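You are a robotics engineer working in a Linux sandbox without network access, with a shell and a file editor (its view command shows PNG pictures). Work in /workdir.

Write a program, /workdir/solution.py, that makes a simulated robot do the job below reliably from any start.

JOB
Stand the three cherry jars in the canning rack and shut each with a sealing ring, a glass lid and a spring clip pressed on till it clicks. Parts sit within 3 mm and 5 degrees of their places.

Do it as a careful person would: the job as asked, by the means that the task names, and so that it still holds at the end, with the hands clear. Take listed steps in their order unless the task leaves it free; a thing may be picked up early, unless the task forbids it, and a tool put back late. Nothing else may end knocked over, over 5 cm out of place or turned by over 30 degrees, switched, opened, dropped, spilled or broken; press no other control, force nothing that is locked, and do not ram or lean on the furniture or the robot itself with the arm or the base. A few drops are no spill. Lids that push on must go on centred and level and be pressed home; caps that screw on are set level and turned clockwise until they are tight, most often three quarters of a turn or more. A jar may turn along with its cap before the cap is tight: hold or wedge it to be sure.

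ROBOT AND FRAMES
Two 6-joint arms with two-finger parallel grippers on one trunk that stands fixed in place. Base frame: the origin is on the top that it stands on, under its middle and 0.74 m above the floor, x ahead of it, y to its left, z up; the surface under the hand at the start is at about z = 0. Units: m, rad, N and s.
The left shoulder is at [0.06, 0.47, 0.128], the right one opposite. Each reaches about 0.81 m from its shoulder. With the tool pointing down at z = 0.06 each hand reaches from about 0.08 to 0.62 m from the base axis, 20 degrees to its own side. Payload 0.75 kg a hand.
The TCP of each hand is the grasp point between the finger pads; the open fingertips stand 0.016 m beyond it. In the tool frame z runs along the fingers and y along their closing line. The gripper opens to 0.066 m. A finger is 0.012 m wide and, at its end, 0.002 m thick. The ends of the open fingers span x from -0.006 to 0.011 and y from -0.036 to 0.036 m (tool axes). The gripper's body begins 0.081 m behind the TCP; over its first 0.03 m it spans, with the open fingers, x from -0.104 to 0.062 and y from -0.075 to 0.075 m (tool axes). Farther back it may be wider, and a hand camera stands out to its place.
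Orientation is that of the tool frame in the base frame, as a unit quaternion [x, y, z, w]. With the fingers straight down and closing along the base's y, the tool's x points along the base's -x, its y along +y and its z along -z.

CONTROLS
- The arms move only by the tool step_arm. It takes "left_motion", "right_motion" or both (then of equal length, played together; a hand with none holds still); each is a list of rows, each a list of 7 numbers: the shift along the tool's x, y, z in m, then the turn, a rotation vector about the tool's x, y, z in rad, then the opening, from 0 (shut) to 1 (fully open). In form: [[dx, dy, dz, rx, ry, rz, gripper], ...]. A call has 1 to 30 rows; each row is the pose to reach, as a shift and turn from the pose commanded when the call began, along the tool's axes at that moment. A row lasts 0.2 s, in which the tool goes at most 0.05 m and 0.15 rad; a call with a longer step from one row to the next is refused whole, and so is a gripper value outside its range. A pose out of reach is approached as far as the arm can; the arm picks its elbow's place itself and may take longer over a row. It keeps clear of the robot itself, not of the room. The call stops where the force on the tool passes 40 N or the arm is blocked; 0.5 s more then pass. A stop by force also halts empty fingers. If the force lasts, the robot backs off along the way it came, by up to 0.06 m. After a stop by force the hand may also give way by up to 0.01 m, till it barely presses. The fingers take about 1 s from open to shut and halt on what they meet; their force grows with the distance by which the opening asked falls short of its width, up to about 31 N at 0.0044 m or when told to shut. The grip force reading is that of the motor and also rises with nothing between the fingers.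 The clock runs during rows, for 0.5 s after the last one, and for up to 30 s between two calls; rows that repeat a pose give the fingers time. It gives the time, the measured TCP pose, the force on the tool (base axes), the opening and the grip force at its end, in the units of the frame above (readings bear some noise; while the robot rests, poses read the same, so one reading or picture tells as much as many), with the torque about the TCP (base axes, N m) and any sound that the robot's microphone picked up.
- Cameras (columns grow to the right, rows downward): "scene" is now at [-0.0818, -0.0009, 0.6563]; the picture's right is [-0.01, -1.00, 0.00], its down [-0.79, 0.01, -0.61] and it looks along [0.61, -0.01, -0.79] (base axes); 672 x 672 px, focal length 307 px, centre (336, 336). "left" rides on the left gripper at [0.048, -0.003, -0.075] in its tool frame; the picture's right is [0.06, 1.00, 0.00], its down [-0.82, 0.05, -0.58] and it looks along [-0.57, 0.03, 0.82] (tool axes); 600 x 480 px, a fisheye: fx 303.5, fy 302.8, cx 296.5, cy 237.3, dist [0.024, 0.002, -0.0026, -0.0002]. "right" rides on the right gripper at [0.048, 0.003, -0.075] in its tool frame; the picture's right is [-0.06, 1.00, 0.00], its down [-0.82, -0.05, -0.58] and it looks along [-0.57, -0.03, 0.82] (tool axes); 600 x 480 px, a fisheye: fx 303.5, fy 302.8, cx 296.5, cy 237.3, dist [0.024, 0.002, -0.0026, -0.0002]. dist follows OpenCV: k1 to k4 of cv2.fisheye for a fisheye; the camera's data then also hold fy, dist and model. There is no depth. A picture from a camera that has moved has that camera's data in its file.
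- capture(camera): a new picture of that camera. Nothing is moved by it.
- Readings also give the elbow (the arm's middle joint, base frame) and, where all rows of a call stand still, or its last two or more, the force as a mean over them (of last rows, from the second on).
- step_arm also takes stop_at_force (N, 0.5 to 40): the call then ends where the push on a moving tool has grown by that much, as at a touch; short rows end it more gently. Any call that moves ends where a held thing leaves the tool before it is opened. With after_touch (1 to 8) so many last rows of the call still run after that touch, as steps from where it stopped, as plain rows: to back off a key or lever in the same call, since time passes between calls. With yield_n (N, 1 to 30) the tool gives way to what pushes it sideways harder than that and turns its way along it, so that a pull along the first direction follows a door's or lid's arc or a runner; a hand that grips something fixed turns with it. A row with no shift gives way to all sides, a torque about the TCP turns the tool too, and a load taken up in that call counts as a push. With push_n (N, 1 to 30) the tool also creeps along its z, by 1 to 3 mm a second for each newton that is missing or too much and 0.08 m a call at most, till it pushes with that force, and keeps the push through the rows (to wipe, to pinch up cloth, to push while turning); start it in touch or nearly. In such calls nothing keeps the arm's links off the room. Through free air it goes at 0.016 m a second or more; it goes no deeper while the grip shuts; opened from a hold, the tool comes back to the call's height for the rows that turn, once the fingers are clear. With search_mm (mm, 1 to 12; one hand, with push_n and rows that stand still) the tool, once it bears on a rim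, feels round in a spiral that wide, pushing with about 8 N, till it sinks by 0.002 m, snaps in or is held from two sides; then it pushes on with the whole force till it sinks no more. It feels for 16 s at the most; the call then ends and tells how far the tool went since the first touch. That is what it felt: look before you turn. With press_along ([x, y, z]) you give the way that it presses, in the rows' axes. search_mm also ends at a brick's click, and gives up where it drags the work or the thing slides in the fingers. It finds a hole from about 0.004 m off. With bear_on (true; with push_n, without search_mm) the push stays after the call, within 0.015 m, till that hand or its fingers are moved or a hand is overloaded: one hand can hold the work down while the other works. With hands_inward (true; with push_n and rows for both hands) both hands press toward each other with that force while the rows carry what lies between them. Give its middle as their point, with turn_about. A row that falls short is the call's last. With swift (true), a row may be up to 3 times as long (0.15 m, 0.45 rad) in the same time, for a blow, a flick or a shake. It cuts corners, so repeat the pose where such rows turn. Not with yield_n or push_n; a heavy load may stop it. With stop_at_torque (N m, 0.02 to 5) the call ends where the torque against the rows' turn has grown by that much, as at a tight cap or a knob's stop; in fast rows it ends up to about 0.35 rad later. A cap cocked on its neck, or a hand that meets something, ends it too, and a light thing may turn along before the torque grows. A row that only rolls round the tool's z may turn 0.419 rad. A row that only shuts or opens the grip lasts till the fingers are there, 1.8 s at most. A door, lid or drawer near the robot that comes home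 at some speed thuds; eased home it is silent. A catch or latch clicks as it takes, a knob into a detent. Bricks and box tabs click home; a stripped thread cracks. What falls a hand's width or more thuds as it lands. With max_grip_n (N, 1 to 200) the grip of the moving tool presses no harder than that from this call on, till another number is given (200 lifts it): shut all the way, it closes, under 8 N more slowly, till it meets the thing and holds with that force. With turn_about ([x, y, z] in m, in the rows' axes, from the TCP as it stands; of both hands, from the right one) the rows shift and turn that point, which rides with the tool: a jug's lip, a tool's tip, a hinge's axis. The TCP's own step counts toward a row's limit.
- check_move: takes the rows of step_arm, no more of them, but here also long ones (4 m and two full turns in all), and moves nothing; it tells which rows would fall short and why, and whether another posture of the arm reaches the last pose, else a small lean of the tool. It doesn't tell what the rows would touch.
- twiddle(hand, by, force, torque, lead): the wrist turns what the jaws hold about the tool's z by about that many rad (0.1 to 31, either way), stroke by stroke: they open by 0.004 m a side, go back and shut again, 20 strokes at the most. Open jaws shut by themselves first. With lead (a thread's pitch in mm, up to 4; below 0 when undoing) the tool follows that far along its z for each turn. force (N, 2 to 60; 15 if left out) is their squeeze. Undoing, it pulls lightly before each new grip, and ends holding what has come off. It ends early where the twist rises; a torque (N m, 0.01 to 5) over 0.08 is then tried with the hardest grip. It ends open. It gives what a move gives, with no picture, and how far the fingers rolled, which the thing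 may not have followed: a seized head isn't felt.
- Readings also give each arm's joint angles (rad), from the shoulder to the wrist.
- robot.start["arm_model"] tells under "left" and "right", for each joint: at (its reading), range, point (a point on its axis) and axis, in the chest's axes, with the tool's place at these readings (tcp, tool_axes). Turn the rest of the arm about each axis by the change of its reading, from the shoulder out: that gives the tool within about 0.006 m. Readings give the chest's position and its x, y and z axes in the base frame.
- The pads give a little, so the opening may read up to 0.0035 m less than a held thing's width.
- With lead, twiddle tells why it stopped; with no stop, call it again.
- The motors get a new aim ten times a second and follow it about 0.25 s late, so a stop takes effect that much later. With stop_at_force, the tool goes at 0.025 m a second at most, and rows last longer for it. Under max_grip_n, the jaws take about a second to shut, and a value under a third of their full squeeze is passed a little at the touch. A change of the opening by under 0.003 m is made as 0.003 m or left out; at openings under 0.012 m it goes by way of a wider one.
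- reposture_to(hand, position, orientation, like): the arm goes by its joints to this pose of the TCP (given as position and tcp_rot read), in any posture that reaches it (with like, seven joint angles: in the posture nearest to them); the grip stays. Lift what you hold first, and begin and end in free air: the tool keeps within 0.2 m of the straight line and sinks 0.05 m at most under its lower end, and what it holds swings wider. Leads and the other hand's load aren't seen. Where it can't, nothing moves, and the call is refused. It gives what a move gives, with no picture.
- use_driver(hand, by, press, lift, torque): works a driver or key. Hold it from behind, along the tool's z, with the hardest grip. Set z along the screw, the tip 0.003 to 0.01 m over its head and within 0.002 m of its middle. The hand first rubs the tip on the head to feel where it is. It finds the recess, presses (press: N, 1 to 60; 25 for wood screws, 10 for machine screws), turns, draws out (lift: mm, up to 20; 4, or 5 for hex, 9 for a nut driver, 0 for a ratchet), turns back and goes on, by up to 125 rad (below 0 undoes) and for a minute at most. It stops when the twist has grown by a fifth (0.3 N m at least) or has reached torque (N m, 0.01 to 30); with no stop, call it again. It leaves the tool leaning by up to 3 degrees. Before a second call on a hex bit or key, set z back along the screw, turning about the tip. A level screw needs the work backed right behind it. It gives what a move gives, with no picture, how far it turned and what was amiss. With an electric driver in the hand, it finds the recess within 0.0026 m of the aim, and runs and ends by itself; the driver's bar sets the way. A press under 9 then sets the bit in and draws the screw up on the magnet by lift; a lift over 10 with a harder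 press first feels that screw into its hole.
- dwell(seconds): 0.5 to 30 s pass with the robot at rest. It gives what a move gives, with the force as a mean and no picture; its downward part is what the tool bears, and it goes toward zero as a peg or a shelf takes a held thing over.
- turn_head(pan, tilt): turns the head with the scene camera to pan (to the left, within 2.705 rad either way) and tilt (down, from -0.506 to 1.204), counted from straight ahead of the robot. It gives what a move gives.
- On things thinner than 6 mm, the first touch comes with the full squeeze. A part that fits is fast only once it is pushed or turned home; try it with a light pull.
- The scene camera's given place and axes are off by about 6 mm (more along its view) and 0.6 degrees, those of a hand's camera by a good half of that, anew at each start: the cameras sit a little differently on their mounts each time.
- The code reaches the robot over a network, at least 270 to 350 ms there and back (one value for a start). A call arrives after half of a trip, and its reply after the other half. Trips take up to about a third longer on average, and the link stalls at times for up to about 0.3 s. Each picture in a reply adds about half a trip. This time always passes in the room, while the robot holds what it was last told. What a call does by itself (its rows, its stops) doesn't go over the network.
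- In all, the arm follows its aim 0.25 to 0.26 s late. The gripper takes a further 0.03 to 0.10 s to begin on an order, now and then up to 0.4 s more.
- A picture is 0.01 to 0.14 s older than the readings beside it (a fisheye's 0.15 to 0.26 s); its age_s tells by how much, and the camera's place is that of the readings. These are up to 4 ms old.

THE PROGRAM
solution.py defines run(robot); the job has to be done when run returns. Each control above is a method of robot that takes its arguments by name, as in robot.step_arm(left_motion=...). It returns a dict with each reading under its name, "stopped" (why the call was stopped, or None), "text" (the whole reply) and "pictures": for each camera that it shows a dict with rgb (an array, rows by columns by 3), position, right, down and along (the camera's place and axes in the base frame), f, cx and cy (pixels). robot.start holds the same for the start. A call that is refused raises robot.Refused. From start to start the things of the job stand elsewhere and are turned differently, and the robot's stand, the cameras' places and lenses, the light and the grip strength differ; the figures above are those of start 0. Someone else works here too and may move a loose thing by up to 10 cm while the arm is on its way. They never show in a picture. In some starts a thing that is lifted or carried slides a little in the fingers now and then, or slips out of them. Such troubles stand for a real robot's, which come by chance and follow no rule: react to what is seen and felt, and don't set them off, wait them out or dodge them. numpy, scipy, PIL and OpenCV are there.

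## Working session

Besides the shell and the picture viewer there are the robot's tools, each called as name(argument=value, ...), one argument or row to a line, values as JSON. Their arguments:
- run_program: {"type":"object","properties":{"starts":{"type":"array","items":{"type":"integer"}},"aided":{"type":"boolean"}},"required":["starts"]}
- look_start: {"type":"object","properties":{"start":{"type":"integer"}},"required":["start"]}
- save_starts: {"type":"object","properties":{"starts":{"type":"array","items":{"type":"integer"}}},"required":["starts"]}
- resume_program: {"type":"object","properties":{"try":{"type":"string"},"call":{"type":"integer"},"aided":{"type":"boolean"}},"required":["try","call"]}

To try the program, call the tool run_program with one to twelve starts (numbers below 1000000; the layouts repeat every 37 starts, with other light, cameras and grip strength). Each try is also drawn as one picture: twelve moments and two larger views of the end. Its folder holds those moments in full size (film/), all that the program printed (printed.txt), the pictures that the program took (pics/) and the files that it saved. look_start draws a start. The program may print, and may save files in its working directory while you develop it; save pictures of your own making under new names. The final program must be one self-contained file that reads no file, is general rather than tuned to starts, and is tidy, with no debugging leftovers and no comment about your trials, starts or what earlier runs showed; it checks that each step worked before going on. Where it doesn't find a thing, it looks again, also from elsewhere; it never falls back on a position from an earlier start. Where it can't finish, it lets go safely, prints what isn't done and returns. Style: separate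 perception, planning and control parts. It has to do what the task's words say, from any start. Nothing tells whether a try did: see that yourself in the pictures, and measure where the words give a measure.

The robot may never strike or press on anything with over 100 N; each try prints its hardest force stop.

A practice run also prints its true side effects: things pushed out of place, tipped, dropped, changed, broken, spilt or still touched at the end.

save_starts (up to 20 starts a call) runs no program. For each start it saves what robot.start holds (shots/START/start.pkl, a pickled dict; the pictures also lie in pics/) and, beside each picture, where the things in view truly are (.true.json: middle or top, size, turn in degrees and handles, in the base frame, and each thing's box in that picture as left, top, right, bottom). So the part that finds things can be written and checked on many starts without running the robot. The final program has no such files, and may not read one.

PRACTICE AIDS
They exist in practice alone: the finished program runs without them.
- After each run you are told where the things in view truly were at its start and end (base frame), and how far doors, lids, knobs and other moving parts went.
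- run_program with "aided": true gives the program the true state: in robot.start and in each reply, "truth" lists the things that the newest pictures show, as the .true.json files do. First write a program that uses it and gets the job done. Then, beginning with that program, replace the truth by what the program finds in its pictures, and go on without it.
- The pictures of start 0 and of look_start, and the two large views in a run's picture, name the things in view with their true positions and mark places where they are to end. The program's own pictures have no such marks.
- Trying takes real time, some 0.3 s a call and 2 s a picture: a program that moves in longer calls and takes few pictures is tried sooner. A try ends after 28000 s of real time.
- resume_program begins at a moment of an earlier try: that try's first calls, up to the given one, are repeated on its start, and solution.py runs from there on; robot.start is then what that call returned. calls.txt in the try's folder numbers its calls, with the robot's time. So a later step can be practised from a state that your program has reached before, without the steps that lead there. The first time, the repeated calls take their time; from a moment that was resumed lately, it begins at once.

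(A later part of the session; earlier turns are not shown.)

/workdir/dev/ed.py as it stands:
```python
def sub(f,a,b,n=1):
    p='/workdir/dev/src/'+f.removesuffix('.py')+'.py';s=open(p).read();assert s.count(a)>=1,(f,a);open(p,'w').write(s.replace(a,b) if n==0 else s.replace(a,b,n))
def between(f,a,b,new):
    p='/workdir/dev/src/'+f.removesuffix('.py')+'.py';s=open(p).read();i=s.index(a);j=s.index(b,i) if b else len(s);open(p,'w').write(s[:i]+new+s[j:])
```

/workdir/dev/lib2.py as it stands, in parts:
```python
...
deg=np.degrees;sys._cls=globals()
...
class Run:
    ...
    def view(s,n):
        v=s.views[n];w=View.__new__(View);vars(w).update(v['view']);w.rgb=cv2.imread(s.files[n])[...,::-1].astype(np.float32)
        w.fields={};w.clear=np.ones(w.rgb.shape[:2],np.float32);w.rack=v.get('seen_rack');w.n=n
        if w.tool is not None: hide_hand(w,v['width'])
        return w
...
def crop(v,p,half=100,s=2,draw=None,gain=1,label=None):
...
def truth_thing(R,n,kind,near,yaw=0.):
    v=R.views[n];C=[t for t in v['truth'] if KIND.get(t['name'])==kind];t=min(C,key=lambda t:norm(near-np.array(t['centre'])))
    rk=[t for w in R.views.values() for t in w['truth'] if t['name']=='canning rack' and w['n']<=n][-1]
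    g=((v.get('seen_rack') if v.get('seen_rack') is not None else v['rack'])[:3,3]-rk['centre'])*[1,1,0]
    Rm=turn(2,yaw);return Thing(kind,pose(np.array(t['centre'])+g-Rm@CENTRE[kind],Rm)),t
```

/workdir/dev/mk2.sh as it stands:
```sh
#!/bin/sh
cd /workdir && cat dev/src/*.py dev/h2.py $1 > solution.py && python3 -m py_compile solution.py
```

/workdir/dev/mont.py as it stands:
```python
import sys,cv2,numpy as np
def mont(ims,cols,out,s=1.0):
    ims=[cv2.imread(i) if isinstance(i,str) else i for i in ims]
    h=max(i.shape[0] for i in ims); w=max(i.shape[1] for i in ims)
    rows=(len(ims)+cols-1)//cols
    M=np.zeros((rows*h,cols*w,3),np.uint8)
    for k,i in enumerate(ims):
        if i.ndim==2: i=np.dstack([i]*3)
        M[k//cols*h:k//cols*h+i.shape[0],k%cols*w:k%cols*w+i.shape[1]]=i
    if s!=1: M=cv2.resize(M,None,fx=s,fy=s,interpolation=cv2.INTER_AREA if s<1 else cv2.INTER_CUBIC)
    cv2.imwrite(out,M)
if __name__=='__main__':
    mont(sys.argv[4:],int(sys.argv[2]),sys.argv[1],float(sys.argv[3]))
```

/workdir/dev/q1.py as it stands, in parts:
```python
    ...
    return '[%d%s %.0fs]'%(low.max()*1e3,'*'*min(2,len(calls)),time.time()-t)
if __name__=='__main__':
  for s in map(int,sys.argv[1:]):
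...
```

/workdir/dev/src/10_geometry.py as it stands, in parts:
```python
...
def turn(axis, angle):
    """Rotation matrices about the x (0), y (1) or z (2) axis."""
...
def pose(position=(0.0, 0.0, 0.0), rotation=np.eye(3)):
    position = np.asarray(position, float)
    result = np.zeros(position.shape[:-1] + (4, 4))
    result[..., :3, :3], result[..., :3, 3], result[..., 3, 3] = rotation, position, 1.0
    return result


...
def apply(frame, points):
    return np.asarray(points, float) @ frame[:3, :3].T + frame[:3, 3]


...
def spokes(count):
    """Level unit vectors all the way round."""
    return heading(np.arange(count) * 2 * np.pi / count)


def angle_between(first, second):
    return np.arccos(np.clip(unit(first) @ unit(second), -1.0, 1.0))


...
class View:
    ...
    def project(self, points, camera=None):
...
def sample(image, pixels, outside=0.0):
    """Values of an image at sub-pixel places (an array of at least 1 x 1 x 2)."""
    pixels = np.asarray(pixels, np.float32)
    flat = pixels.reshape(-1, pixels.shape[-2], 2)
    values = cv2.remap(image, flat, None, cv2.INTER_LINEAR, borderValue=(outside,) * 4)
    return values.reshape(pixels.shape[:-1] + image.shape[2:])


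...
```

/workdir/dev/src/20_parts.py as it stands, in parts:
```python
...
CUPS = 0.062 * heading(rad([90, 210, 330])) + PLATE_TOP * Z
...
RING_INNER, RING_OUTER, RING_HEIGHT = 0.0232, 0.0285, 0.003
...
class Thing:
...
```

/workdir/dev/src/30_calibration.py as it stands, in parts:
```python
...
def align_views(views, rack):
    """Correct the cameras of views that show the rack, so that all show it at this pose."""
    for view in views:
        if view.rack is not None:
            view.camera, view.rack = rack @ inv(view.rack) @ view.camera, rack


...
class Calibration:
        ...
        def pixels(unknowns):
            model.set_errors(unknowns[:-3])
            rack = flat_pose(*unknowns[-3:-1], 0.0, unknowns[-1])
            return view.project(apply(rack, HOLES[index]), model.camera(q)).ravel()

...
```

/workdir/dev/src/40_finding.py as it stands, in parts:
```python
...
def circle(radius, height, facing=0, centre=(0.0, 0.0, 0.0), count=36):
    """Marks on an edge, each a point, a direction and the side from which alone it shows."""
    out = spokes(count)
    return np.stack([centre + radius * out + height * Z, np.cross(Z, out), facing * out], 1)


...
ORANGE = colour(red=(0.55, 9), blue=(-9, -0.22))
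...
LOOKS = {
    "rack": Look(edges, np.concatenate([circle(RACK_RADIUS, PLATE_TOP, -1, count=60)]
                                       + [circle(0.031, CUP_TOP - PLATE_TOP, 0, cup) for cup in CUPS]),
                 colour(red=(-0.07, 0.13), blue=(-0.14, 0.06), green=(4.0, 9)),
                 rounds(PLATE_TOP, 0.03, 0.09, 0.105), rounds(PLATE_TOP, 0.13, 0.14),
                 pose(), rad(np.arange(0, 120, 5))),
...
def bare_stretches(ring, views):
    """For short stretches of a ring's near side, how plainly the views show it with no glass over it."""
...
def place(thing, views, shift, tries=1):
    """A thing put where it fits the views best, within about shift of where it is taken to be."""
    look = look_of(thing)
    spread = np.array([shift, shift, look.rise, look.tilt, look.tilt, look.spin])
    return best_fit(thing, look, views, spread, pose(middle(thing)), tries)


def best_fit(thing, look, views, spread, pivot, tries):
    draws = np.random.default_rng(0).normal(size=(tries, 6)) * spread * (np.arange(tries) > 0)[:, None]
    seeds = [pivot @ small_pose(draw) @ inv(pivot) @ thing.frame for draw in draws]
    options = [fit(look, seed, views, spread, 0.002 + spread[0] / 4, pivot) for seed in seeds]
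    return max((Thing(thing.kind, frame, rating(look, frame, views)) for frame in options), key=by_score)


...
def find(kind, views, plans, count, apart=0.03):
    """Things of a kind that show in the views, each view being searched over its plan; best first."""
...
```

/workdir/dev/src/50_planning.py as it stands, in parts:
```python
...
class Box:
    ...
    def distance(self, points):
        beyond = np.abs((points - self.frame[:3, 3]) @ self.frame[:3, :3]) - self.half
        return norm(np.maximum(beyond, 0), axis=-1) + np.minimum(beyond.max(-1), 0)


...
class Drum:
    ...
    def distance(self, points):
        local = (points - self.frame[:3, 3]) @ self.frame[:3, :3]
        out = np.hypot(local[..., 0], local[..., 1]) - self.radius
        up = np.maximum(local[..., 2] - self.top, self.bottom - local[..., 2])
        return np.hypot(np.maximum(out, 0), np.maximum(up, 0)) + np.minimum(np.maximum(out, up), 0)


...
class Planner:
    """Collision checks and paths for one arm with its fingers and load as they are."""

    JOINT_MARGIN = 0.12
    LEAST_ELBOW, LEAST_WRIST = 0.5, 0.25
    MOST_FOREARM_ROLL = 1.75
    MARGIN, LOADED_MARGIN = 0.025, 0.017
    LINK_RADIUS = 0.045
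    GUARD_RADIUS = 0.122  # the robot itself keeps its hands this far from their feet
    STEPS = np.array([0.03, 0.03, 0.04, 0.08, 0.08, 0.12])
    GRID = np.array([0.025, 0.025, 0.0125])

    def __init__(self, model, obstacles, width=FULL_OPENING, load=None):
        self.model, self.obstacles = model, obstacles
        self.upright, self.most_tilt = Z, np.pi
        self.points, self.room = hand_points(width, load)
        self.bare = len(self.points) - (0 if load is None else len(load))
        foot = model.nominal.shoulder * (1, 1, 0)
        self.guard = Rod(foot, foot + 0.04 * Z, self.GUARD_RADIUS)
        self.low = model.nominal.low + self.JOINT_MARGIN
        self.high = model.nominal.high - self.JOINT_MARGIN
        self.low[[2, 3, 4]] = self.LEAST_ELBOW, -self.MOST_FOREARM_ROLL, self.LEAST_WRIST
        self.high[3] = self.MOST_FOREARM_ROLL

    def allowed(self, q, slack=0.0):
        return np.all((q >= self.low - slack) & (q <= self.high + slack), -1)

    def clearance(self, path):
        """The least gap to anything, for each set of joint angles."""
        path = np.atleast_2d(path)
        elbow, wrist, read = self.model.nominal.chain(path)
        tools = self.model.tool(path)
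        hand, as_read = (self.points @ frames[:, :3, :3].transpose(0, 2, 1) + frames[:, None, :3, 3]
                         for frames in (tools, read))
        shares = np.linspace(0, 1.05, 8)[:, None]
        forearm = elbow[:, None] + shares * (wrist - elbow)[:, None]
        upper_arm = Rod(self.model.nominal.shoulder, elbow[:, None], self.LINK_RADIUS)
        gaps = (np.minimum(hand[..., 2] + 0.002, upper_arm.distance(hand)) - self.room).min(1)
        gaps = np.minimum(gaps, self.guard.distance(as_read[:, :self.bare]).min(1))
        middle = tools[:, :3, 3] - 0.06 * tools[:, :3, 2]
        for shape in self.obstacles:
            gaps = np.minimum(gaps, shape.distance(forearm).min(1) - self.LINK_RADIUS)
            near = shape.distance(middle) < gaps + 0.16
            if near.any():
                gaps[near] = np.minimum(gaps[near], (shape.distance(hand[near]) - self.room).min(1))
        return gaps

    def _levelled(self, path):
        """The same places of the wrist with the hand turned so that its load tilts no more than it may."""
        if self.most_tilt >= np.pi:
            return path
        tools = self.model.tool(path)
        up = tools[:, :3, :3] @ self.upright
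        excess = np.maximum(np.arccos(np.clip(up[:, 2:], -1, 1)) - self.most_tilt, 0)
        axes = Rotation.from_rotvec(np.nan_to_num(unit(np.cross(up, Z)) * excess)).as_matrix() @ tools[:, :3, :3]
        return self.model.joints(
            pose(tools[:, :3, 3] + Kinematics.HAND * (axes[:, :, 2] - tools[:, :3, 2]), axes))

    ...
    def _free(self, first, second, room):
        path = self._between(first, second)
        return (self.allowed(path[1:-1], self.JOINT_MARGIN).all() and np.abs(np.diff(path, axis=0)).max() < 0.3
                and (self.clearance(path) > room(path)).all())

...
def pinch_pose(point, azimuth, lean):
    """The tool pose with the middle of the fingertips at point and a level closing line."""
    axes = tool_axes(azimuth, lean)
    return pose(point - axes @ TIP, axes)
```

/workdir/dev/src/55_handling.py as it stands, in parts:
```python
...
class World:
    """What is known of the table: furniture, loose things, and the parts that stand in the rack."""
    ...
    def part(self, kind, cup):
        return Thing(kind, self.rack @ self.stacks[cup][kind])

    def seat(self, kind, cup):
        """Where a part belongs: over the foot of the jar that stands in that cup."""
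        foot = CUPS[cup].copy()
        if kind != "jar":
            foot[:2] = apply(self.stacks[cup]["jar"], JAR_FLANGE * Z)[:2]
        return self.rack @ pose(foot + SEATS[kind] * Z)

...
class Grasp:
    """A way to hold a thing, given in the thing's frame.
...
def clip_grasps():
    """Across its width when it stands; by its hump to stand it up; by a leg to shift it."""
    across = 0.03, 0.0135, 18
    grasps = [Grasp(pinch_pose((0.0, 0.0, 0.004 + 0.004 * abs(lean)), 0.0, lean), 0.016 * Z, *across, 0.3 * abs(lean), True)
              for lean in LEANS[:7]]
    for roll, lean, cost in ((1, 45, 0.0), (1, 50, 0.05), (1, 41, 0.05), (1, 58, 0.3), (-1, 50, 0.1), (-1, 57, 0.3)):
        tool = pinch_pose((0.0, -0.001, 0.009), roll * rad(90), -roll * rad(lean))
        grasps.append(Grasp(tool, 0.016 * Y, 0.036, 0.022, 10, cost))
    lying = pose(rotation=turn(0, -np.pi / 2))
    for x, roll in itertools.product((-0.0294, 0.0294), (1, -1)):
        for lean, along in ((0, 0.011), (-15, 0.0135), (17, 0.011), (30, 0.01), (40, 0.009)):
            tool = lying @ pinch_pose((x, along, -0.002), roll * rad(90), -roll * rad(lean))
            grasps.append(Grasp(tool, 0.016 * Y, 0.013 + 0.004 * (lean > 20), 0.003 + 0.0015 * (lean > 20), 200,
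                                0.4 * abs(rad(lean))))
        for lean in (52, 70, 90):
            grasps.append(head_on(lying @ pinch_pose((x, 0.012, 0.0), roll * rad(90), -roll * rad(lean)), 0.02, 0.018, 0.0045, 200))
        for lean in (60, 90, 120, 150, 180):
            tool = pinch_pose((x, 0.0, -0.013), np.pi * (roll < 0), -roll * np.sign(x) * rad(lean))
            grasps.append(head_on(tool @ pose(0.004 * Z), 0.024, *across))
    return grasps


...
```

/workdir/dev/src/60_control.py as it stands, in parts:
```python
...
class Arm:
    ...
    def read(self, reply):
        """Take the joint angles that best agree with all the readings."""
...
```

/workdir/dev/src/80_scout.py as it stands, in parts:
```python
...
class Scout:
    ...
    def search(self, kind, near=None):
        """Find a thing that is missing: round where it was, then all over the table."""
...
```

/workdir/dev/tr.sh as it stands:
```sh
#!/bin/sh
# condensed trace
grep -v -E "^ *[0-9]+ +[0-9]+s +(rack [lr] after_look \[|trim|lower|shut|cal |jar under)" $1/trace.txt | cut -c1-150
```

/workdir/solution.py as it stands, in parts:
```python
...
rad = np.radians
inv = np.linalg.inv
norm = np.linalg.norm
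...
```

```bash
cd /workdir && python3 - <<'EOF'
exec(open('dev/ed.py').read())
between('55_handling','    for roll, lean, cost in ((1, 45','        for lean in (52, 70, 90)','''    for roll, lean, cost in ((1, 45, 0.0), (1, 50, 0.05), (1, 41, 0.05), (1, 58, 0.3), (-1, 50, 0.1), (-1, 57, 0.3)):
        tool = pinch_pose((0.0, -0.001, 0.009), roll * rad(90), -roll * rad(lean))
        grasps.append(Grasp(tool, 0.016 * Y, 0.036, 0.022, 10, cost))
    lying = pose(rotation=turn(0, -np.pi / 2))
    for x, roll in itertools.product((-0.0294, 0.0294), (1, -1)):
        for lean, along, skew in [(0, 0.011, 0), (17, 0.011, 0), (-15, 0.0135, 0), (30, 0.01, 0), (40, 0.009, 0),
                                  (17, 0.011, 14), (17, 0.011, -14), (-20, 0.0145, 14), (-20, 0.0145, -14)]:
            tool = lying @ pinch_pose((x, along, -0.002), roll * rad(90) + rad(skew), -roll * rad(lean))
            wide = lean > 20 or skew != 0
            grasps.append(Grasp(tool, 0.016 * Y, 0.017 if wide else 0.013, 0.0045 if wide else 0.003, 200,
                                rad(0.4 * abs(lean) + 3 * abs(skew))))
''')
sub('50_planning','''        self.low = model.nominal.low + self.JOINT_MARGIN
        self.high = model.nominal.high - self.JOINT_MARGIN
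''','''        self.low = model.nominal.low + self.JOINT_MARGINS
        self.high = model.nominal.high - self.JOINT_MARGINS
''')
sub('50_planning','    JOINT_MARGIN = 0.12\n','    JOINT_MARGINS = np.array([0.12, 0.12, 0.12, 0.12, 0.12, 0.06])\n')
sub('50_planning','self.allowed(path[1:-1], self.JOINT_MARGIN)','self.allowed(path[1:-1], self.JOINT_MARGINS)')
# cheaper clearance: cull obstacles once for all the postures
between('50_planning','        middle = tools[:, :3, 3] - 0.06','    def _levelled','''        probes = np.concatenate([forearm, (tools[:, :3, 3] - 0.06 * tools[:, :3, 2])[:, None]], 1)
        for shape in self.obstacles:
            distances = shape.distance(probes)
            gaps = np.minimum(gaps, distances[:, :-1].min(1) - self.LINK_RADIUS)
            near = distances[:, -1] < gaps + 0.16
            if near.any():
                gaps[near] = np.minimum(gaps[near], (shape.distance(hand[near]) - self.room).min(1))
        return gaps

''')
EOF
python3 /tmp/g.py | grep -A100 "^clip" | grep -E "gap (-|0|1|2)" | head; cd dev; (python3 q1.py 1  > /tmp/qa.txt &  python3 q1.py 28 > /tmp/qb.txt; wait); cat /tmp/qa.txt /tmp/qb.txt | awk -F'|' '{print $1 "|" $5}'
```

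```text
   19 z [-0.07, -0.96, 0.28] gap 2.5 between [-1.4  6. ] want 4.5 n 318 at entry 0
   21 z [0.08, -0.94, -0.33] gap -7.9 between [-3.2  1.2] want 4.5 n 308 at entry 0
   38 z [0.08, -0.94, -0.33] gap -7.9 between [-1.2  8.2] want 4.5 n 322 at entry 0
   52 z [0.07, -0.96, 0.28] gap 2.5 between [-6.   1.4] want 4.5 n 318 at entry 0
   54 z [-0.08, -0.94, -0.33] gap -7.9 between [-1.2  3.2] want 4.5 n 308 at entry 0
   71 z [-0.08, -0.94, -0.33] gap -7.9 between [-8.2  1.2] want 4.5 n 322 at entry 0
 1 | L0>L45>L0:0.1 L0>L45>L0:0.1 L20>L45>L0:0.1 46s
28 | L57>L0:0.1 L0>L45>L0:0.1 L17>L45>L0:0.1 45s
```

```bash
cd /workdir && python3 - <<'EOF'
exec(open('dev/ed.py').read())
sub('55_handling','(-20, 0.0145, 14), (-20, 0.0145, -14)','(-20, 0.018, 14), (-20, 0.018, -14)')
EOF
python3 /tmp/g.py | grep -A100 "^clip" | grep -E "gap (-|0|1|2)" | head; cd dev; (python3 q1.py 1  > /tmp/qa.txt &  python3 q1.py 28 > /tmp/qb.txt; wait); cat /tmp/qa.txt /tmp/qb.txt | awk -F'|' '{print $1 "|" $5}'; cd ..; dev/mk2.sh
```

```text
   19 z [-0.07, -0.96, 0.28] gap 2.5 between [-1.4  6. ] want 4.5 n 318 at entry 0
   52 z [0.07, -0.96, 0.28] gap 2.5 between [-6.   1.4] want 4.5 n 318 at entry 0
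 1 | L0>L45>L0:0.1 L0>L45>L0:0.1 L20>L45>L0:0.1 43s
28 | L57>L0:0.1 L0>L45>L0:0.1 L17>L45>L0:0.1 44s
```

run_program(
  starts=[38,46,44,39],
  aided=true,
)

```text
start 38: the program ran to its end; ended at 1540 s after 680 calls; force stops 0; side effects: none; picture: runs/034_start38/film.png
truly, at the start (base frame, m): canning rack middle [0.328, 0.079, 0.023], turned -94.0 degrees; open cherry jar middle [0.184, 0.277, 0.042], turned -165.0 degrees; sealing ring middle [0.278, -0.105, 0.022], turned -90.0 degrees; glass lid middle [0.456, -0.19, 0.01], turned -171.0 degrees; open cherry jar middle [0.267, 0.413, 0.042], turned -143.0 degrees; sealing ring middle [0.278, -0.195, 0.022], turned -90.0 degrees; glass lid middle [0.571, -0.279, 0.01], turned -151.0 degrees; open cherry jar middle [0.27, 0.543, 0.042], turned -30.0 degrees; sealing ring middle [0.278, -0.285, 0.022], turned -90.0 degrees; glass lid middle [0.305, -0.405, 0.01], turned -20.0 degrees; spring clip middle [0.441, 0.262, 0.007], turned -115.0 degrees; spring clip middle [0.49, 0.49, 0.007], turned -89.0 degrees; spring clip middle [0.395, 0.538, 0.012], turned -40.0 degrees; ring board middle [0.323, -0.195, 0.011], turned -90.0 degrees; leaflet middle [0.615, 0.155, 0.133], turned -90.0 degrees; clip board middle [0.376, 0.38, 0.019], turned -90.0 degrees
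truly, at the end (base frame, m): canning rack middle [0.328, 0.079, 0.023], turned -94.0 degrees; open cherry jar middle [0.293, 0.027, 0.052], turned -41.0 degrees; sealing ring middle [0.389, 0.071, 0.094], turned 174.0 degrees; glass lid middle [0.299, 0.133, 0.096], turned 117.0 degrees; open cherry jar middle [0.3, 0.134, 0.052], turned -18.0 degrees; sealing ring middle [0.296, 0.13, 0.094], turned 134.0 degrees; glass lid middle [0.293, 0.026, 0.096], turned 156.0 degrees; open cherry jar middle [0.389, 0.075, 0.052], turned 128.0 degrees; sealing ring middle [0.294, 0.022, 0.094], turned -172.0 degrees; glass lid middle [0.389, 0.075, 0.096], turned -71.0 degrees; spring clip middle [0.389, 0.075, 0.099], turned -4.0 degrees; spring clip middle [0.3, 0.134, 0.099], turned 130.0 degrees; spring clip middle [0.293, 0.027, 0.099], turned 11.0 degrees; clip board middle [0.376, 0.38, 0.019], turned -90.0 degrees; canning pot middle [0.638, 0.545, 0.085], turned -93.0 degrees
jar for cup 1: it was not where it had been seen
All three jars are in the rack and shut.

start 46: the program ran to its end; ended at 1654 s after 772 calls; force stops 0; side effects: none; picture: runs/034_start46/film.png
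truly, at the start (base frame, m): canning rack middle [0.319, -0.083, 0.023], turned -92.0 degrees; open cherry jar middle [0.294, 0.086, 0.042], turned 174.0 degrees; sealing ring middle [0.257, -0.282, 0.022], turned -91.0 degrees; glass lid middle [0.371, -0.247, 0.018], turned 177.0 degrees; open cherry jar middle [0.098, 0.258, 0.042], turned 176.0 degrees; sealing ring middle [0.255, -0.372, 0.022], turned -91.0 degrees; glass lid middle [0.155, -0.583, 0.01], turned 158.0 degrees; open cherry jar middle [0.137, -0.024, 0.042], turned -158.0 degrees; sealing ring middle [0.253, -0.462, 0.022], turned -91.0 degrees; glass lid middle [0.502, -0.322, 0.01], turned 87.0 degrees; spring clip middle [0.237, 0.192, 0.007], turned 64.0 degrees; spring clip middle [0.209, 0.351, 0.007], turned -21.0 degrees; spring clip middle [0.31, 0.231, 0.007], turned 90.0 degrees; clip board middle [0.388, 0.195, 0.019], turned -90.0 degrees; ring board middle [0.3, -0.373, 0.011], turned -91.0 degrees; leaflet middle [0.667, -0.127, 0.133], turned -89.0 degrees
truly, at the end (base frame, m): canning rack middle [0.318, -0.083, 0.023], turned -92.0 degrees; open cherry jar middle [0.381, -0.086, 0.052], turned 90.0 degrees; sealing ring middle [0.294, -0.025, 0.094], turned -54.0 degrees; glass lid middle [0.286, -0.135, 0.096], turned -103.0 degrees; open cherry jar middle [0.289, -0.028, 0.052], turned 174.0 degrees; sealing ring middle [0.288, -0.131, 0.094], turned -32.0 degrees; glass lid middle [0.289, -0.028, 0.096], turned 107.0 degrees; open cherry jar middle [0.286, -0.136, 0.052], turned 140.0 degrees; sealing ring middle [0.385, -0.084, 0.094], turned -61.0 degrees; glass lid middle [0.38, -0.086, 0.096], turned 110.0 degrees; spring clip middle [0.289, -0.028, 0.099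], turned 133.0 degrees; spring clip middle [0.286, -0.136, 0.099], turned 147.0 degrees; spring clip middle [0.381, -0.086, 0.099], turned 119.0 degrees; ring board middle [0.301, -0.373, 0.011], turned -91.0 degrees
jar for cup 3: it has moved
All three jars are in the rack and shut.

start 44: the program ran to its end; ended at 1603 s after 713 calls; force stops 0; side effects: none; picture: runs/034_start44/film.png
truly, at the start (base frame, m): canning rack middle [0.37, -0.015, 0.023], turned -94.0 degrees; open cherry jar middle [0.17, 0.063, 0.042], turned 59.0 degrees; sealing ring middle [0.278, -0.205, 0.022], turned -90.0 degrees; glass lid middle [0.575, -0.319, 0.01], turned 7.0 degrees; open cherry jar middle [0.137, 0.26, 0.042], turned 108.0 degrees; sealing ring middle [0.278, -0.295, 0.022], turned -90.0 degrees; glass lid middle [0.083, -0.104, 0.01], turned -51.0 degrees; open cherry jar middle [0.272, 0.445, 0.042], turned -125.0 degrees; sealing ring middle [0.278, -0.385, 0.022], turned -90.0 degrees; glass lid middle [0.355, -0.184, 0.018], turned 94.0 degrees; spring clip middle [0.419, 0.278, 0.014], turned 24.0 degrees; spring clip middle [0.411, 0.396, 0.015], turned -109.0 degrees; spring clip middle [0.48, 0.168, 0.007], turned -38.0 degrees; ring board middle [0.323, -0.295, 0.011], turned -90.0 degrees; clip board middle [0.375, 0.311, 0.019], turned -87.0 degrees; leaflet middle [0.641, -0.022, 0.133], turned -90.0 degrees
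truly, at the end (base frame, m): canning rack middle [0.37, -0.015, 0.023], turned -94.0 degrees; open cherry jar middle [0.343, 0.04, 0.052], turned 116.0 degrees; sealing ring middle [0.428, -0.023, 0.094], turned 118.0 degrees; glass lid middle [0.334, -0.066, 0.096], turned 28.0 degrees; open cherry jar middle [0.431, -0.02, 0.052], turned 123.0 degrees; sealing ring middle [0.339, 0.038, 0.094], turned 122.0 degrees; glass lid middle [0.343, 0.04, 0.096], turned -146.0 degrees; open cherry jar middle [0.334, -0.067, 0.052], turned 170.0 degrees; sealing ring middle [0.338, -0.065, 0.094], turned -65.0 degrees; glass lid middle [0.431, -0.021, 0.096], turned 7.0 degrees; spring clip middle [0.343, 0.04, 0.099], turned -65.0 degrees; spring clip middle [0.334, -0.067, 0.099], turned -64.0 degrees; spring clip middle [0.431, -0.02, 0.099], turned -64.0 degrees; clip board middle [0.375, 0.311, 0.019], turned -87.0 degrees; ring board middle [0.322, -0.295, 0.011], turned -90.0 degrees; canning pot middle [0.628, 0.46, 0.085], turned -90.0 degrees
lid for cup 2: it was not where it had been seen
All three jars are in the rack and shut.

start 39: the program ran to its end; ended at 1651 s after 734 calls; force stops 0; side effects: none; picture: runs/034_start39/film.png
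truly, at the start (base frame, m): canning rack middle [0.34, 0.097, 0.023], turned -93.0 degrees; open cherry jar middle [0.12, 0.116, 0.042], turned -9.0 degrees; sealing ring middle [0.278, -0.105, 0.022], turned -90.0 degrees; glass lid middle [0.144, -0.018, 0.01], turned -62.0 degrees; open cherry jar middle [0.27, 0.41, 0.042], turned 86.0 degrees; sealing ring middle [0.278, -0.195, 0.022], turned -90.0 degrees; glass lid middle [0.396, -0.259, 0.018], turned 36.0 degrees; open cherry jar middle [0.216, 0.547, 0.042], turned 162.0 degrees; sealing ring middle [0.278, -0.285, 0.022], turned -90.0 degrees; glass lid middle [0.484, -0.11, 0.01], turned -46.0 degrees; spring clip middle [0.315, 0.314, 0.007], turned -78.0 degrees; spring clip middle [0.436, 0.466, 0.015], turned 68.0 degrees; spring clip middle [0.484, 0.348, 0.007], turned -43.0 degrees; ring board middle [0.323, -0.195, 0.011], turned -90.0 degrees; clip board middle [0.406, 0.393, 0.019], turned -92.0 degrees; leaflet middle [0.641, -0.005, 0.133], turned -91.0 degrees
truly, at the end (base frame, m): canning rack middle [0.34, 0.097, 0.023], turned -93.0 degrees; open cherry jar middle [0.307, 0.045, 0.052], turned 21.0 degrees; sealing ring middle [0.303, 0.043, 0.094], turned 116.0 degrees; glass lid middle [0.403, 0.095, 0.096], turned -63.0 degrees; open cherry jar middle [0.311, 0.152, 0.052], turned 44.0 degrees; sealing ring middle [0.402, 0.09, 0.094], turned 177.0 degrees; glass lid middle [0.311, 0.152, 0.096], turned -26.0 degrees; open cherry jar middle [0.402, 0.095, 0.052], turned 96.0 degrees; sealing ring middle [0.311, 0.147, 0.094], turned -179.0 degrees; glass lid middle [0.308, 0.046, 0.096], turned -80.0 degrees; spring clip middle [0.311, 0.152, 0.099], turned 178.0 degrees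; spring clip middle [0.307, 0.045, 0.099], turned -63.0 degrees; spring clip middle [0.402, 0.095, 0.099], turned 178.0 degrees; clip board middle [0.406, 0.393, 0.019], turned -92.0 degrees; canning pot middle [0.628, 0.56, 0.085], turned -90.0 degrees
clip for cup 1: it was not where it had been seen
All three jars are in the rack and shut.
```

```bash
cd /workdir; dev/tr.sh runs/034_start44 | tail -n +16 | cut -c1-140 | grep -v inspect | tail -62; tail -qn1 runs/034*/trace.txt
```

```text
 459  991s SEATED lid 0.46 off [-0. -0. -0.] at [335. -63.  95.] tilt 0 err [ 0.1  0.1 -0.8] T(tilt 0 z [ 86. 105.])
 459  991s ===== clip cup 2
 467 1021s move left g13 stage [243.9 204.6] cost 2.78 lean 0/0
 476 1050s picked w 3.1 hold [ 0.3  0.  -0. ]
 476 1050s    carry len 223 z [21 35 49 54 38 35 36]
 480 1061s    held 0.56 shift [ 1.3 -0.3 -2.5] rot [-0.1  0.9  1.6] at [240. 201.  46.] tilt 1 err [-1.2 -1.8  1.1] T(tilt 89 z [37. 52.])
 484 1070s ===== clip cup 2
 490 1082s move left g7 stage [240. 200.] cost 1.62 lean 45/45
 498 1102s picked w 21.1 hold [ 0.8  0.  -0.4]
 498 1102s    carry len 102 z [23 47 39 32 34 52 37]
 501 1110s    held 0.55 shift [-1.1  0.   0.7] rot [0.3 2.8 0.3] at [240. 202.  55.] tilt 3 err [-2.7 -0.7 -0.6] T(tilt 2 z [35. 78.])
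 505 1119s ===== clip cup 2
 511 1127s move left g3 final cost 0.42 lean 22/22
 519 1144s picked w 13.3 hold [ 0.2  0.  -0.3]
 519 1144s    carry len 436 z [ 23  33  68  82 102 125 114]
 525 1160s    held 0.47 shift [-0.6  0.1 -1.6] rot [ 0.9 -0.4 -0.5] at [430. -15. 136.] tilt 1 err [ 0.3  1.9 -0.2] T(tilt 1 z [116. 157.])
 537 1183s SEATED clip 0.39 off [-0.1  0.4  1.4] at [431. -14. 100.] tilt 0 err [ 0.2  1.  -0. ] T(tilt 0 z [ 80. 121.])
 537 1183s ===== clip cup 2
 548 1213s !! step_arm snap None
 548 1213s    press 14 tip [434.7 -11.6 121.7] [3.4, 4.3, 13.9]
 549 1215s CLICK
 549 1215s ===== clip cup 1
 556 1238s move left g47 stage [243.9 244.6] cost 2.74 lean 0/0
 564 1261s picked w 3.1 hold [0.6 0.  0.8]
 564 1261s    carry len 279 z [30 59 67 55 38 32 36]
 567 1269s    held 0.47 shift [ 1.1  0.2 -3.3] rot [ 0.3 -2.1 -1.3] at [240. 242.  46.] tilt 2 err [-2.5 -0.2  2.6] T(tilt 88 z [36. 51.])
 572 1280s ===== clip cup 1
 578 1291s move left g7 stage [160.  60.] cost 1.54 lean 45/45
 586 1312s picked w 21.8 hold [ 0.7  0.  -0.6]
 586 1312s    carry len 241 z [24 26 27 30 33 38 37]
 590 1322s    held 0.51 shift [-0.6  0.3 -0.2] rot [0.8 0.7 0.5] at [160.  62.  56.] tilt 1 err [-0.3 -2.4 -0.3] T(tilt 1 z [35. 77.])
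 594 1332s ===== clip cup 1
 601 1350s move right g0 final cost 0.11 lean 1/0
 609 1367s picked w 13.3 hold [ 1.   0.  -0.9]
 609 1367s    carry len 284 z [ 18  44  63  82 112 129 115]
 615 1381s    held 0.43 shift [-0.4 -0.1 -1.8] rot [ 0.6 -2.1  0.1] at [334. -60. 137.] tilt 2 err [1.1 0.7 0.1] T(tilt 2 z [115. 159.])
 626 1403s SEATED clip 0.41 off [-0.   0.3  1.4] at [335. -62. 100.] tilt 1 err [ 1.1 -0.7  0. ] T(tilt 0 z [ 80. 121.])
 626 1403s ===== clip cup 1
 635 1422s    press 14 tip [334.8 -62.8 120.9] [2.3, 2.9, 15.6]
 636 1424s    press 20 tip [334.2 -63.2 120.1] [3.5, 6.2, 21.9]
 637 1425s !! step_arm snap None
 637 1425s    press 25 tip [334.1 -63.7 119.5] [2.3, 2.7, 24.2]
 638 1428s CLICK
 638 1428s ===== clip cup 0
 645 1450s move left g8 stage [240. 240.] cost 1.54 lean 43/50
 654 1472s picked w 21.4 hold [ 0.6  0.  -1.2]
 654 1472s    carry len 276 z [23 50 62 57 39 30 37]
 658 1483s    held 0.43 shift [-1.2  0.4 -1.6] rot [-0.6  3.8  0.4] at [241. 240.  57.] tilt 4 err [-2.2 -0.8  0.3] T(tilt 2 z [36. 78.])
 662 1492s ===== clip cup 0
 668 1500s move left g0 final cost 0.09 lean 1/0
 677 1520s picked w 13.3 hold [0.2 0.  0.5]
 677 1520s    carry len 293 z [ 23  27  45  86 124 133 114]
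 682 1538s    rack r after_look none
 684 1540s    held 0.42 shift [-0.5  0.2 -1. ] rot [ 0.2  0.4 -0.1] at [341.  44. 132.] tilt 1 err [ 0.2  0.2 -0.7] T(tilt 0 z [112. 153.])
 699 1574s SEATED clip 0.43 off [ 0.9 -0.3  1.5] at [342.  45. 100.] tilt 0 err [ 0.4 -0.6 -0.1] T(tilt 0 z [ 80. 121.])
 699 1574s ===== clip cup 0
 707 1591s    press 14 tip [346.1  41.1 120.7] [4.2, -5.9, 16.1]
 708 1592s    press 20 tip [345.6  41.9 120.7] [0.0, -0.1, 17.3]
 709 1594s !! step_arm snap None
 709 1594s    press 25 tip [345.2  42.2 119.5] [7.0, -10.7, 26.7]
 710 1597s CLICK
 713 1602s calls 713 pics 154 real 2106 cpu 181
 680 1539s calls 680 pics 146 real 2085 cpu 191
 734 1650s calls 734 pics 152 real 2256 cpu 182
 713 1602s calls 713 pics 154 real 2106 cpu 181
 772 1653s calls 772 pics 165 real 2280 cpu 183
```

```bash
cd /workdir && grep -h -E "held|rack [lr] .* none|FIND" runs/034*/trace.txt | grep -v "rack l after_look none" | awk '{$1="";$2="";print}' | sed 's/shift.*at//' | grep -E "held" | awk '{print}' | cut -c1-100 | awk 'NR<=0'; python3 - <<'EOF'
import glob,re,numpy as np,collections
S=collections.defaultdict(list);P=collections.Counter()
for f in glob.glob('/workdir/runs/034*/trace.txt'):
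    kind=None;g=None;last=None
    for l in open(f):
        m=re.search(r'===== (\w+)',l)
        if m: kind=m[1]
        m=re.search(r'move \w+ (g\d+) (\w+)',l)
        if m: g=m[2]
        m=re.search(r'held ([\d.]+).*err \[(.*?)\]',l)
        if m: S['held',kind,g].append([float(m[1])]+[float(x) for x in m[2].split()])
        m=re.search(r' SEATED (\w+) ([\d.]+) off \[(.*?)\]',l)
        if m: S['seated',kind].append([float(m[2])]+[float(x) for x in m[3].split()])
        m=re.search(r'press (\d+)',l)
        if m: last=m[1]
        if 'CLICK' in l: P[last]+=1
        if 'FIND RACK' in l: P['find rack',kind]+=1
np.set_printoptions(precision=2,suppress=True)
for k,v in S.items(): v=np.array(v);print(k,len(v),'score min',v[:,0].min(),'mean',v[:,0].mean().round(2),'rms',np.sqrt((v[:,1:]**2).mean(0)),'max',np.abs(v[:,1:]).max(0))
print(P)
EOF
```

```text
('held', 'jar', 'final') 12 score min 0.37 mean 0.51 rms [0.81 0.65 0.7 ] max [1.8 0.9 1.2]
('seated', 'jar') 12 score min 0.17 mean 0.38 rms [0.47 0.45 0.3 ] max [0.9 1.  0.6]
('held', 'ring', 'final') 12 score min 0.76 mean 0.79 rms [0.56 0.72 0.44] max [1.2 1.5 0.8]
('seated', 'ring') 12 score min 0.77 mean 0.78 rms [0.31 0.19 0.34] max [0.6 0.3 0.6]
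('held', 'lid', 'final') 17 score min 0.38 mean 0.46 rms [0.7  1.06 1.43] max [1.4 3.4 5.3]
('seated', 'lid') 17 score min 0.33 mean 0.42 rms [0. 0. 0.] max [0. 0. 0.]
('held', 'clip', 'stage') 20 score min 0.05 mean 0.45 rms [2.42 2.36 1.36] max [4.2 9.1 2.6]
('held', 'clip', 'final') 13 score min 0.33 mean 0.42 rms [0.86 0.84 0.59] max [1.6 1.9 1.1]
('seated', 'clip') 12 score min 0.32 mean 0.39 rms [0.41 0.5  1.77] max [0.9 0.8 2.3]
Counter({'25': 4, '29': 3, '20': 3, '14': 2})
```

```bash
cd /workdir && for s in 38 39 44 46; do echo == $s; grep -B7 -E "NOT SEATED" runs/034_start$s/trace.txt | grep -E "held|SEATED|lower|trim" | cut -c1-150; done; grep -h -E "held.*err" runs/034*/trace.txt | awk '{print}' | grep -E "held 0\.[012]" | cut -c1-150; grep -B12 -A3 "has moved" runs/034_start46/trace.txt | cut -c1-150 | tail -8
```

```text
== 38
== 39
 392  867s    held 0.41 shift [-0.3  0.1 -2.6] rot [-0.9 -2.  -0.1] at [305.  42. 120.] tilt 2 err [-0.6 -0.4  0.9] T(tilt 4 z [107. 131.])
 395  880s    trim [-1.   0.2  0.7]
 396  882s    lower [0.  0.8 1.7]
 407  902s NOT SEATED lid 0.42 off [0. 0. 0.] at [305.  42.  95.] tilt 0 err [ 1.5 -0.6 -1.2] T(tilt 0 z [ 86. 105.])
== 44
== 46
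 354  761s    held 0.49 shift [-0.5  0.  -0. ] rot [ 0.7 -2.8  1.5] at [289. -26. 120.] tilt 3 err [-0.6 -0.8 -0.4] T(tilt 1 z [110. 130.])
 356  768s    trim [-0.4  0.7 -1.8]
 357  770s    lower [-0.3  1.2  0.5]
 368  788s NOT SEATED lid 0.33 off [0. 0. 0.] at [290. -27.  95.] tilt 0 err [ 1.  -2.  -0.9] T(tilt 0 z [ 86. 105.])
 420  881s    held 0.53 shift [-0.1  0.  -1.2] rot [ 0.1 -0.6 -0. ] at [ 287. -133.  120.] tilt 1 err [-0.6 -0.4  0.3] T(tilt 0 z [111. 130.])
 422  888s    trim [-0.2  0.4 -0.6]
 423  890s    lower [ 0.3  0.9 -0.2]
 434  908s NOT SEATED lid 0.40 off [-0. -0.  0.] at [ 286. -133.   95.] tilt 0 err [-0.2 -1.4 -1. ] T(tilt 0 z [ 86. 105.])
 455  944s    held 0.55 shift [-0.   0.1 -0.4] rot [-0.1 -0.7  2.2] at [ 286. -134.  120.] tilt 1 err [ 0.  -0.5 -0.5] T(tilt 1 z [111. 130.])
 459  954s    trim [-0.4  0.9  0.2]
 460  956s    lower [-0.3  1.3 -0. ]
 471  973s NOT SEATED lid 0.39 off [-0.  0.  0.] at [ 286. -133.   95.] tilt 0 err [ 0.9 -1.4 -1.2] T(tilt 0 z [ 86. 105.])
 491 1007s    held 0.54 shift [-0.2  0.1 -1. ] rot [-0.1 -0.9  2.2] at [ 287. -134.  120.] tilt 1 err [-0.7 -0.2  0.3] T(tilt 0 z [111. 130.])
 494 1016s    trim [-0.6  0.3 -0.3]
 495 1018s    lower [-0.1  0.9  0.2]
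 506 1036s NOT SEATED lid 0.40 off [-0. -0.  0.] at [ 286. -134.   95.] tilt 0 err [-0.  -1.5 -0.8] T(tilt 0 z [ 86. 105.])
 608 1382s    held 0.05 shift [-2.6 -0.   0.3] rot [0.3 1.1 0.2] at [238. 318.  40.] tilt 1 err [ 4.2  9.1 -1.3] T(tilt 90 z [34. 49.])
 128  296s SEATED jar 0.17 off [ 0.8 -0.2 -0.2] at [ 286. -133.   52.] tilt 0 err [ 1.  -0.5  0.1] T(tilt 0 z [10. 95.])
 128  296s ===== jar cup 2
 134  305s inspect jar r 2 0.60 at [292.  88.  42.] tilt 0 err [-1.1 -0.3  0.5] T(tilt 0 z [ 0. 85.])
 134  305s move right g3 final cost 0.09 lean 22/22
 138  313s TROUBLE it has moved ['pick', 'confirm']
 138  313s ===== jar cup 2
 144  324s inspect jar r 2 0.44 at [292.  88.  42.] tilt 0 err [-0.8 -0.4  0.5] T(tilt 0 z [ 0. 85.])
 144  324s move right g4 final cost 0.11 lean 22/22
```

```bash
cd /workdir && cat > /tmp/j.py <<'EOF'
exec(open('/workdir/dev/lib2.py').read())
ims=[]
for run,lo,hi in (('034_start39',396,408),('034_start46',423,435),('034_start46',357,369)):
    R=Run(run)
    for n,v in R.views.items():
        if lo<n<hi:
            w=R.view(n);align_views([w],v['rack']);cup=min(range(3),key=lambda c:norm(apply(v['rack'],CUPS[c])[:2]-v['target'][:2]))
            ring=Thing('ring',v['rack']@v['stacks'][cup]['ring']);b=bare_stretches(ring,[w]);d=norm(w.eye-ring.position)
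            h=int(.045*303/d);ims.append(crop(w,ring.position,h,200/h,[(ring.position+.0258*spokes(48)+.003*Z,(255,0,0))],label='%d %.2f %.2f'%(n,b.mean(),b.max())))
mont(ims,3,'/workdir/v/a.png')
EOF
python3 /tmp/j.py
```

```text
(no output)
```

View /workdir/v/a.png

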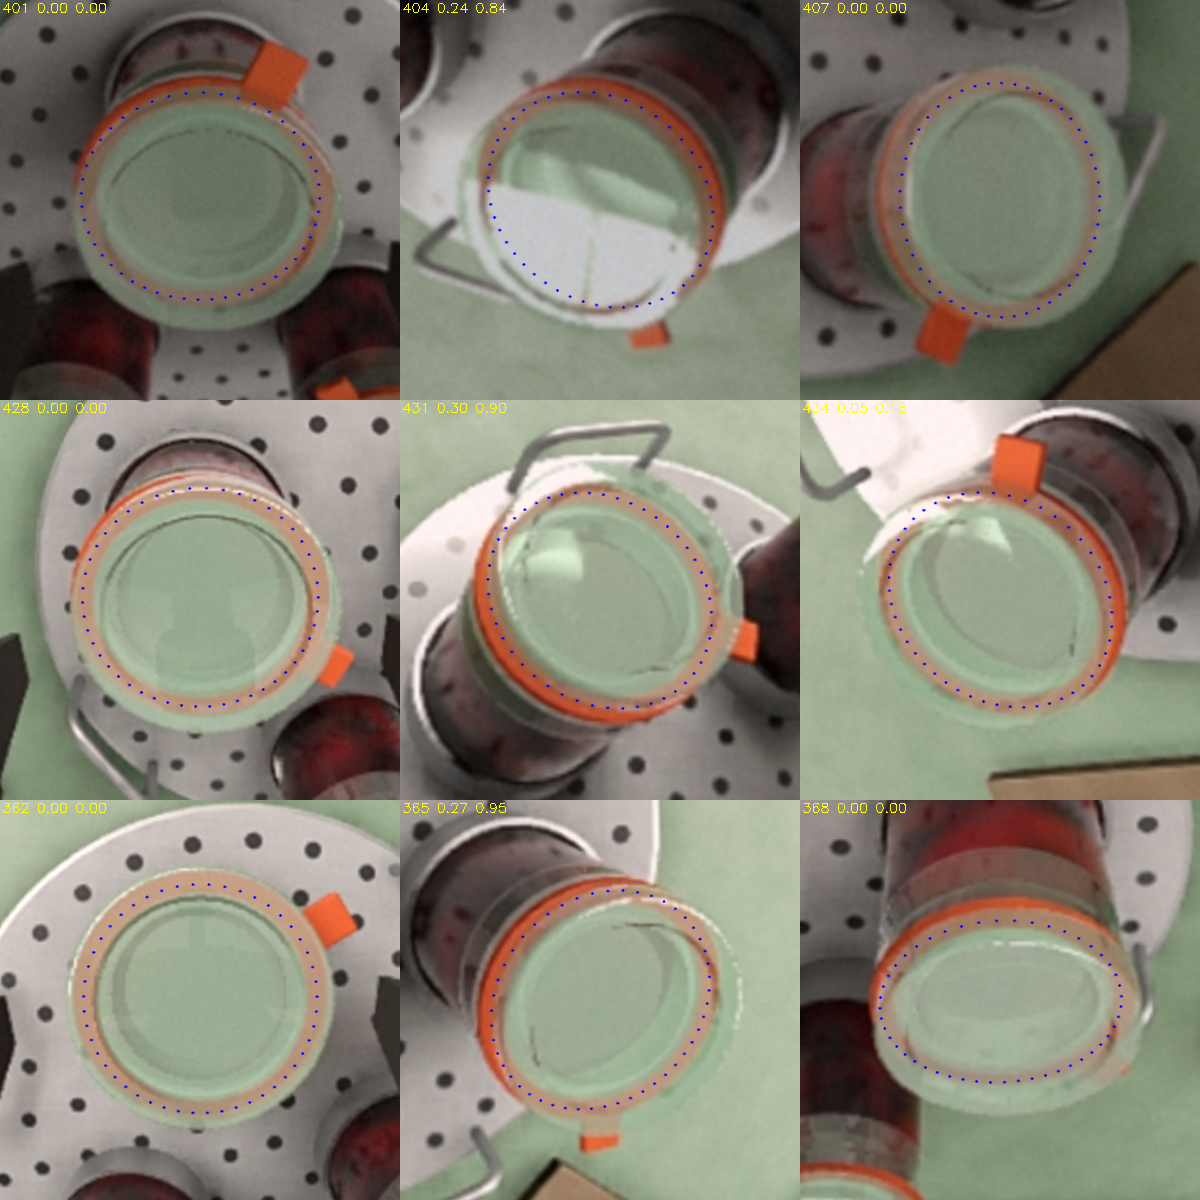

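```bash
cd /workdir && python3 - <<'EOF'
exec(open('dev/ed.py').read())
between('40_finding','def bare_stretches','def best_views','''def blind_to(view, pixels):
    """A view in which the lines at and beside the marked pixels don't count."""
    view = copy.copy(view)
    view.clear, view.fields = view.clear * (1 - cv2.dilate(pixels.astype(np.uint8), np.ones((5, 5), np.uint8))), {}
    return view


def without_ring(view, ring):
    """A view that leaves out a ring, whose lines show more plainly than those of the glass over it."""
    band = np.zeros(view.clear.shape, np.uint8)
    for radius, height in itertools.product(np.linspace(RING_INNER, RING_OUTER, 5), (0.0, RING_HEIGHT)):
        outline = view.project(apply(ring.frame, radius * spokes(60) + height * Z))
        cv2.polylines(band, [np.rint(outline).astype(np.int32)], True, 1, 2)
    return blind_to(view, band)


def veiled(ring, views):
    """How much of a ring is dimmed by glass over it."""
    points = apply(ring.frame, 0.0258 * spokes(48) + RING_HEIGHT * Z)
    return 1 - np.median([ORANGE(sample(view.rgb, view.project(points)[None])).mean() for view in views])


''')
between('40_finding','    view = copy.copy(view)\n    ring = cv2.dilate','def find(','''    return place(jar, [blind_to(view, cv2.dilate(ORANGE(view.rgb).astype(np.float32), None) > 0.5)], 0.001, 3)


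''')
EOF
cat > dev/lidsit.py <<'EOF'
exec(open('/workdir/dev/lib2.py').read())
import dataclasses
SETS=[]
for d in sorted(glob.glob('/workdir/runs/03[124]_start*')):
    R=Run(d);cur=None
    for n,v in R.views.items():
        if 'sits' in v['tag'] and any(k=='lid' and f[2,3]>.07 for k,f in v['loose']) and not any('clip' in s for s in v['stacks']):
            if cur is None or n-cur[-1][0]>5: cur=[];SETS.append((d.split('/')[-1],cur))
            cur.append((n,v,R.view(n)))
def evaluate(look,verbose=False):
    out=[]
    for name,S in SETS:
        v=S[-1][1];views=[w for _,_,w in S];align_views(views,v['rack'])
        F=[f for k,f in v['loose'] if k=='lid' and f[2,3]>.07][0];cup=min(range(3),key=lambda c:norm(apply(v['rack'],CUPS[c])[:2]-F[:2,3]))
        if 'ring' not in v['stacks'][cup]: continue
        W=World();W.furniture['rack']=v['rack'];W.stacks=v['stacks'];ring=W.part('ring',cup);seat=W.seat('lid',cup)
        V=[without_ring(w,ring) for w in views];th=Thing('lid',seat)
        r=best_fit(th,look,V,np.array([.002,.002,.004,.15,.15,0]),pose(apply(seat,.015*Z)),9);off=inv(seat)@r.frame
        t=truth_thing(Run.__new__(Run),0,0,0) if 0 else min((t for t in v['truth'] if t['name']=='glass lid'),key=lambda t:norm(F[:3,3]-t['centre']))
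        out.append((r.score,norm(apply(off,.015*Z)[:2])*1e3,(apply(off,.015*Z)[2]-.015)*1e3,deg(angle_between(off[:3,2],Z)),veiled(ring,views),t['tilt']))
        if verbose: print(name,S[0][0],len(S),np.round(out[-1],2))
    o=np.array(out);np.set_printoptions(precision=2);print(len(o),'min',o.min(0),'mean',o.mean(0),'max',o.max(0))
if __name__=='__main__':
    evaluate(LOOKS['lid'])
    evaluate(dataclasses.replace(LOOKS['lid'],marks=np.r_[circle(0.0277, 0.0175), circle(0.022, 0.0185)]))
    evaluate(dataclasses.replace(LOOKS['lid'],marks=np.r_[circle(0.0277, 0.0175,count=72)]))
EOF
python3 dev/lidsit.py
```

```text
60 min [ 0.25  0.32 -2.84  0.48  0.82  0.  ] mean [0.37 1.84 1.06 6.32 0.96 0.37] max [ 0.51  5.21  7.04 24.62  1.   13.  ]
60 min [ 0.23  0.39 -4.72  0.46  0.82  0.  ] mean [0.36 1.86 1.92 5.63 0.96 0.37] max [ 0.51  5.24  8.58 24.84  1.   13.  ]
60 min [ 0.24  0.23 -9.3   0.39  0.82  0.  ] mean [0.44 3.04 0.55 9.27 0.96 0.37] max [ 0.6   7.87  6.79 24.83  1.   13.  ]
```

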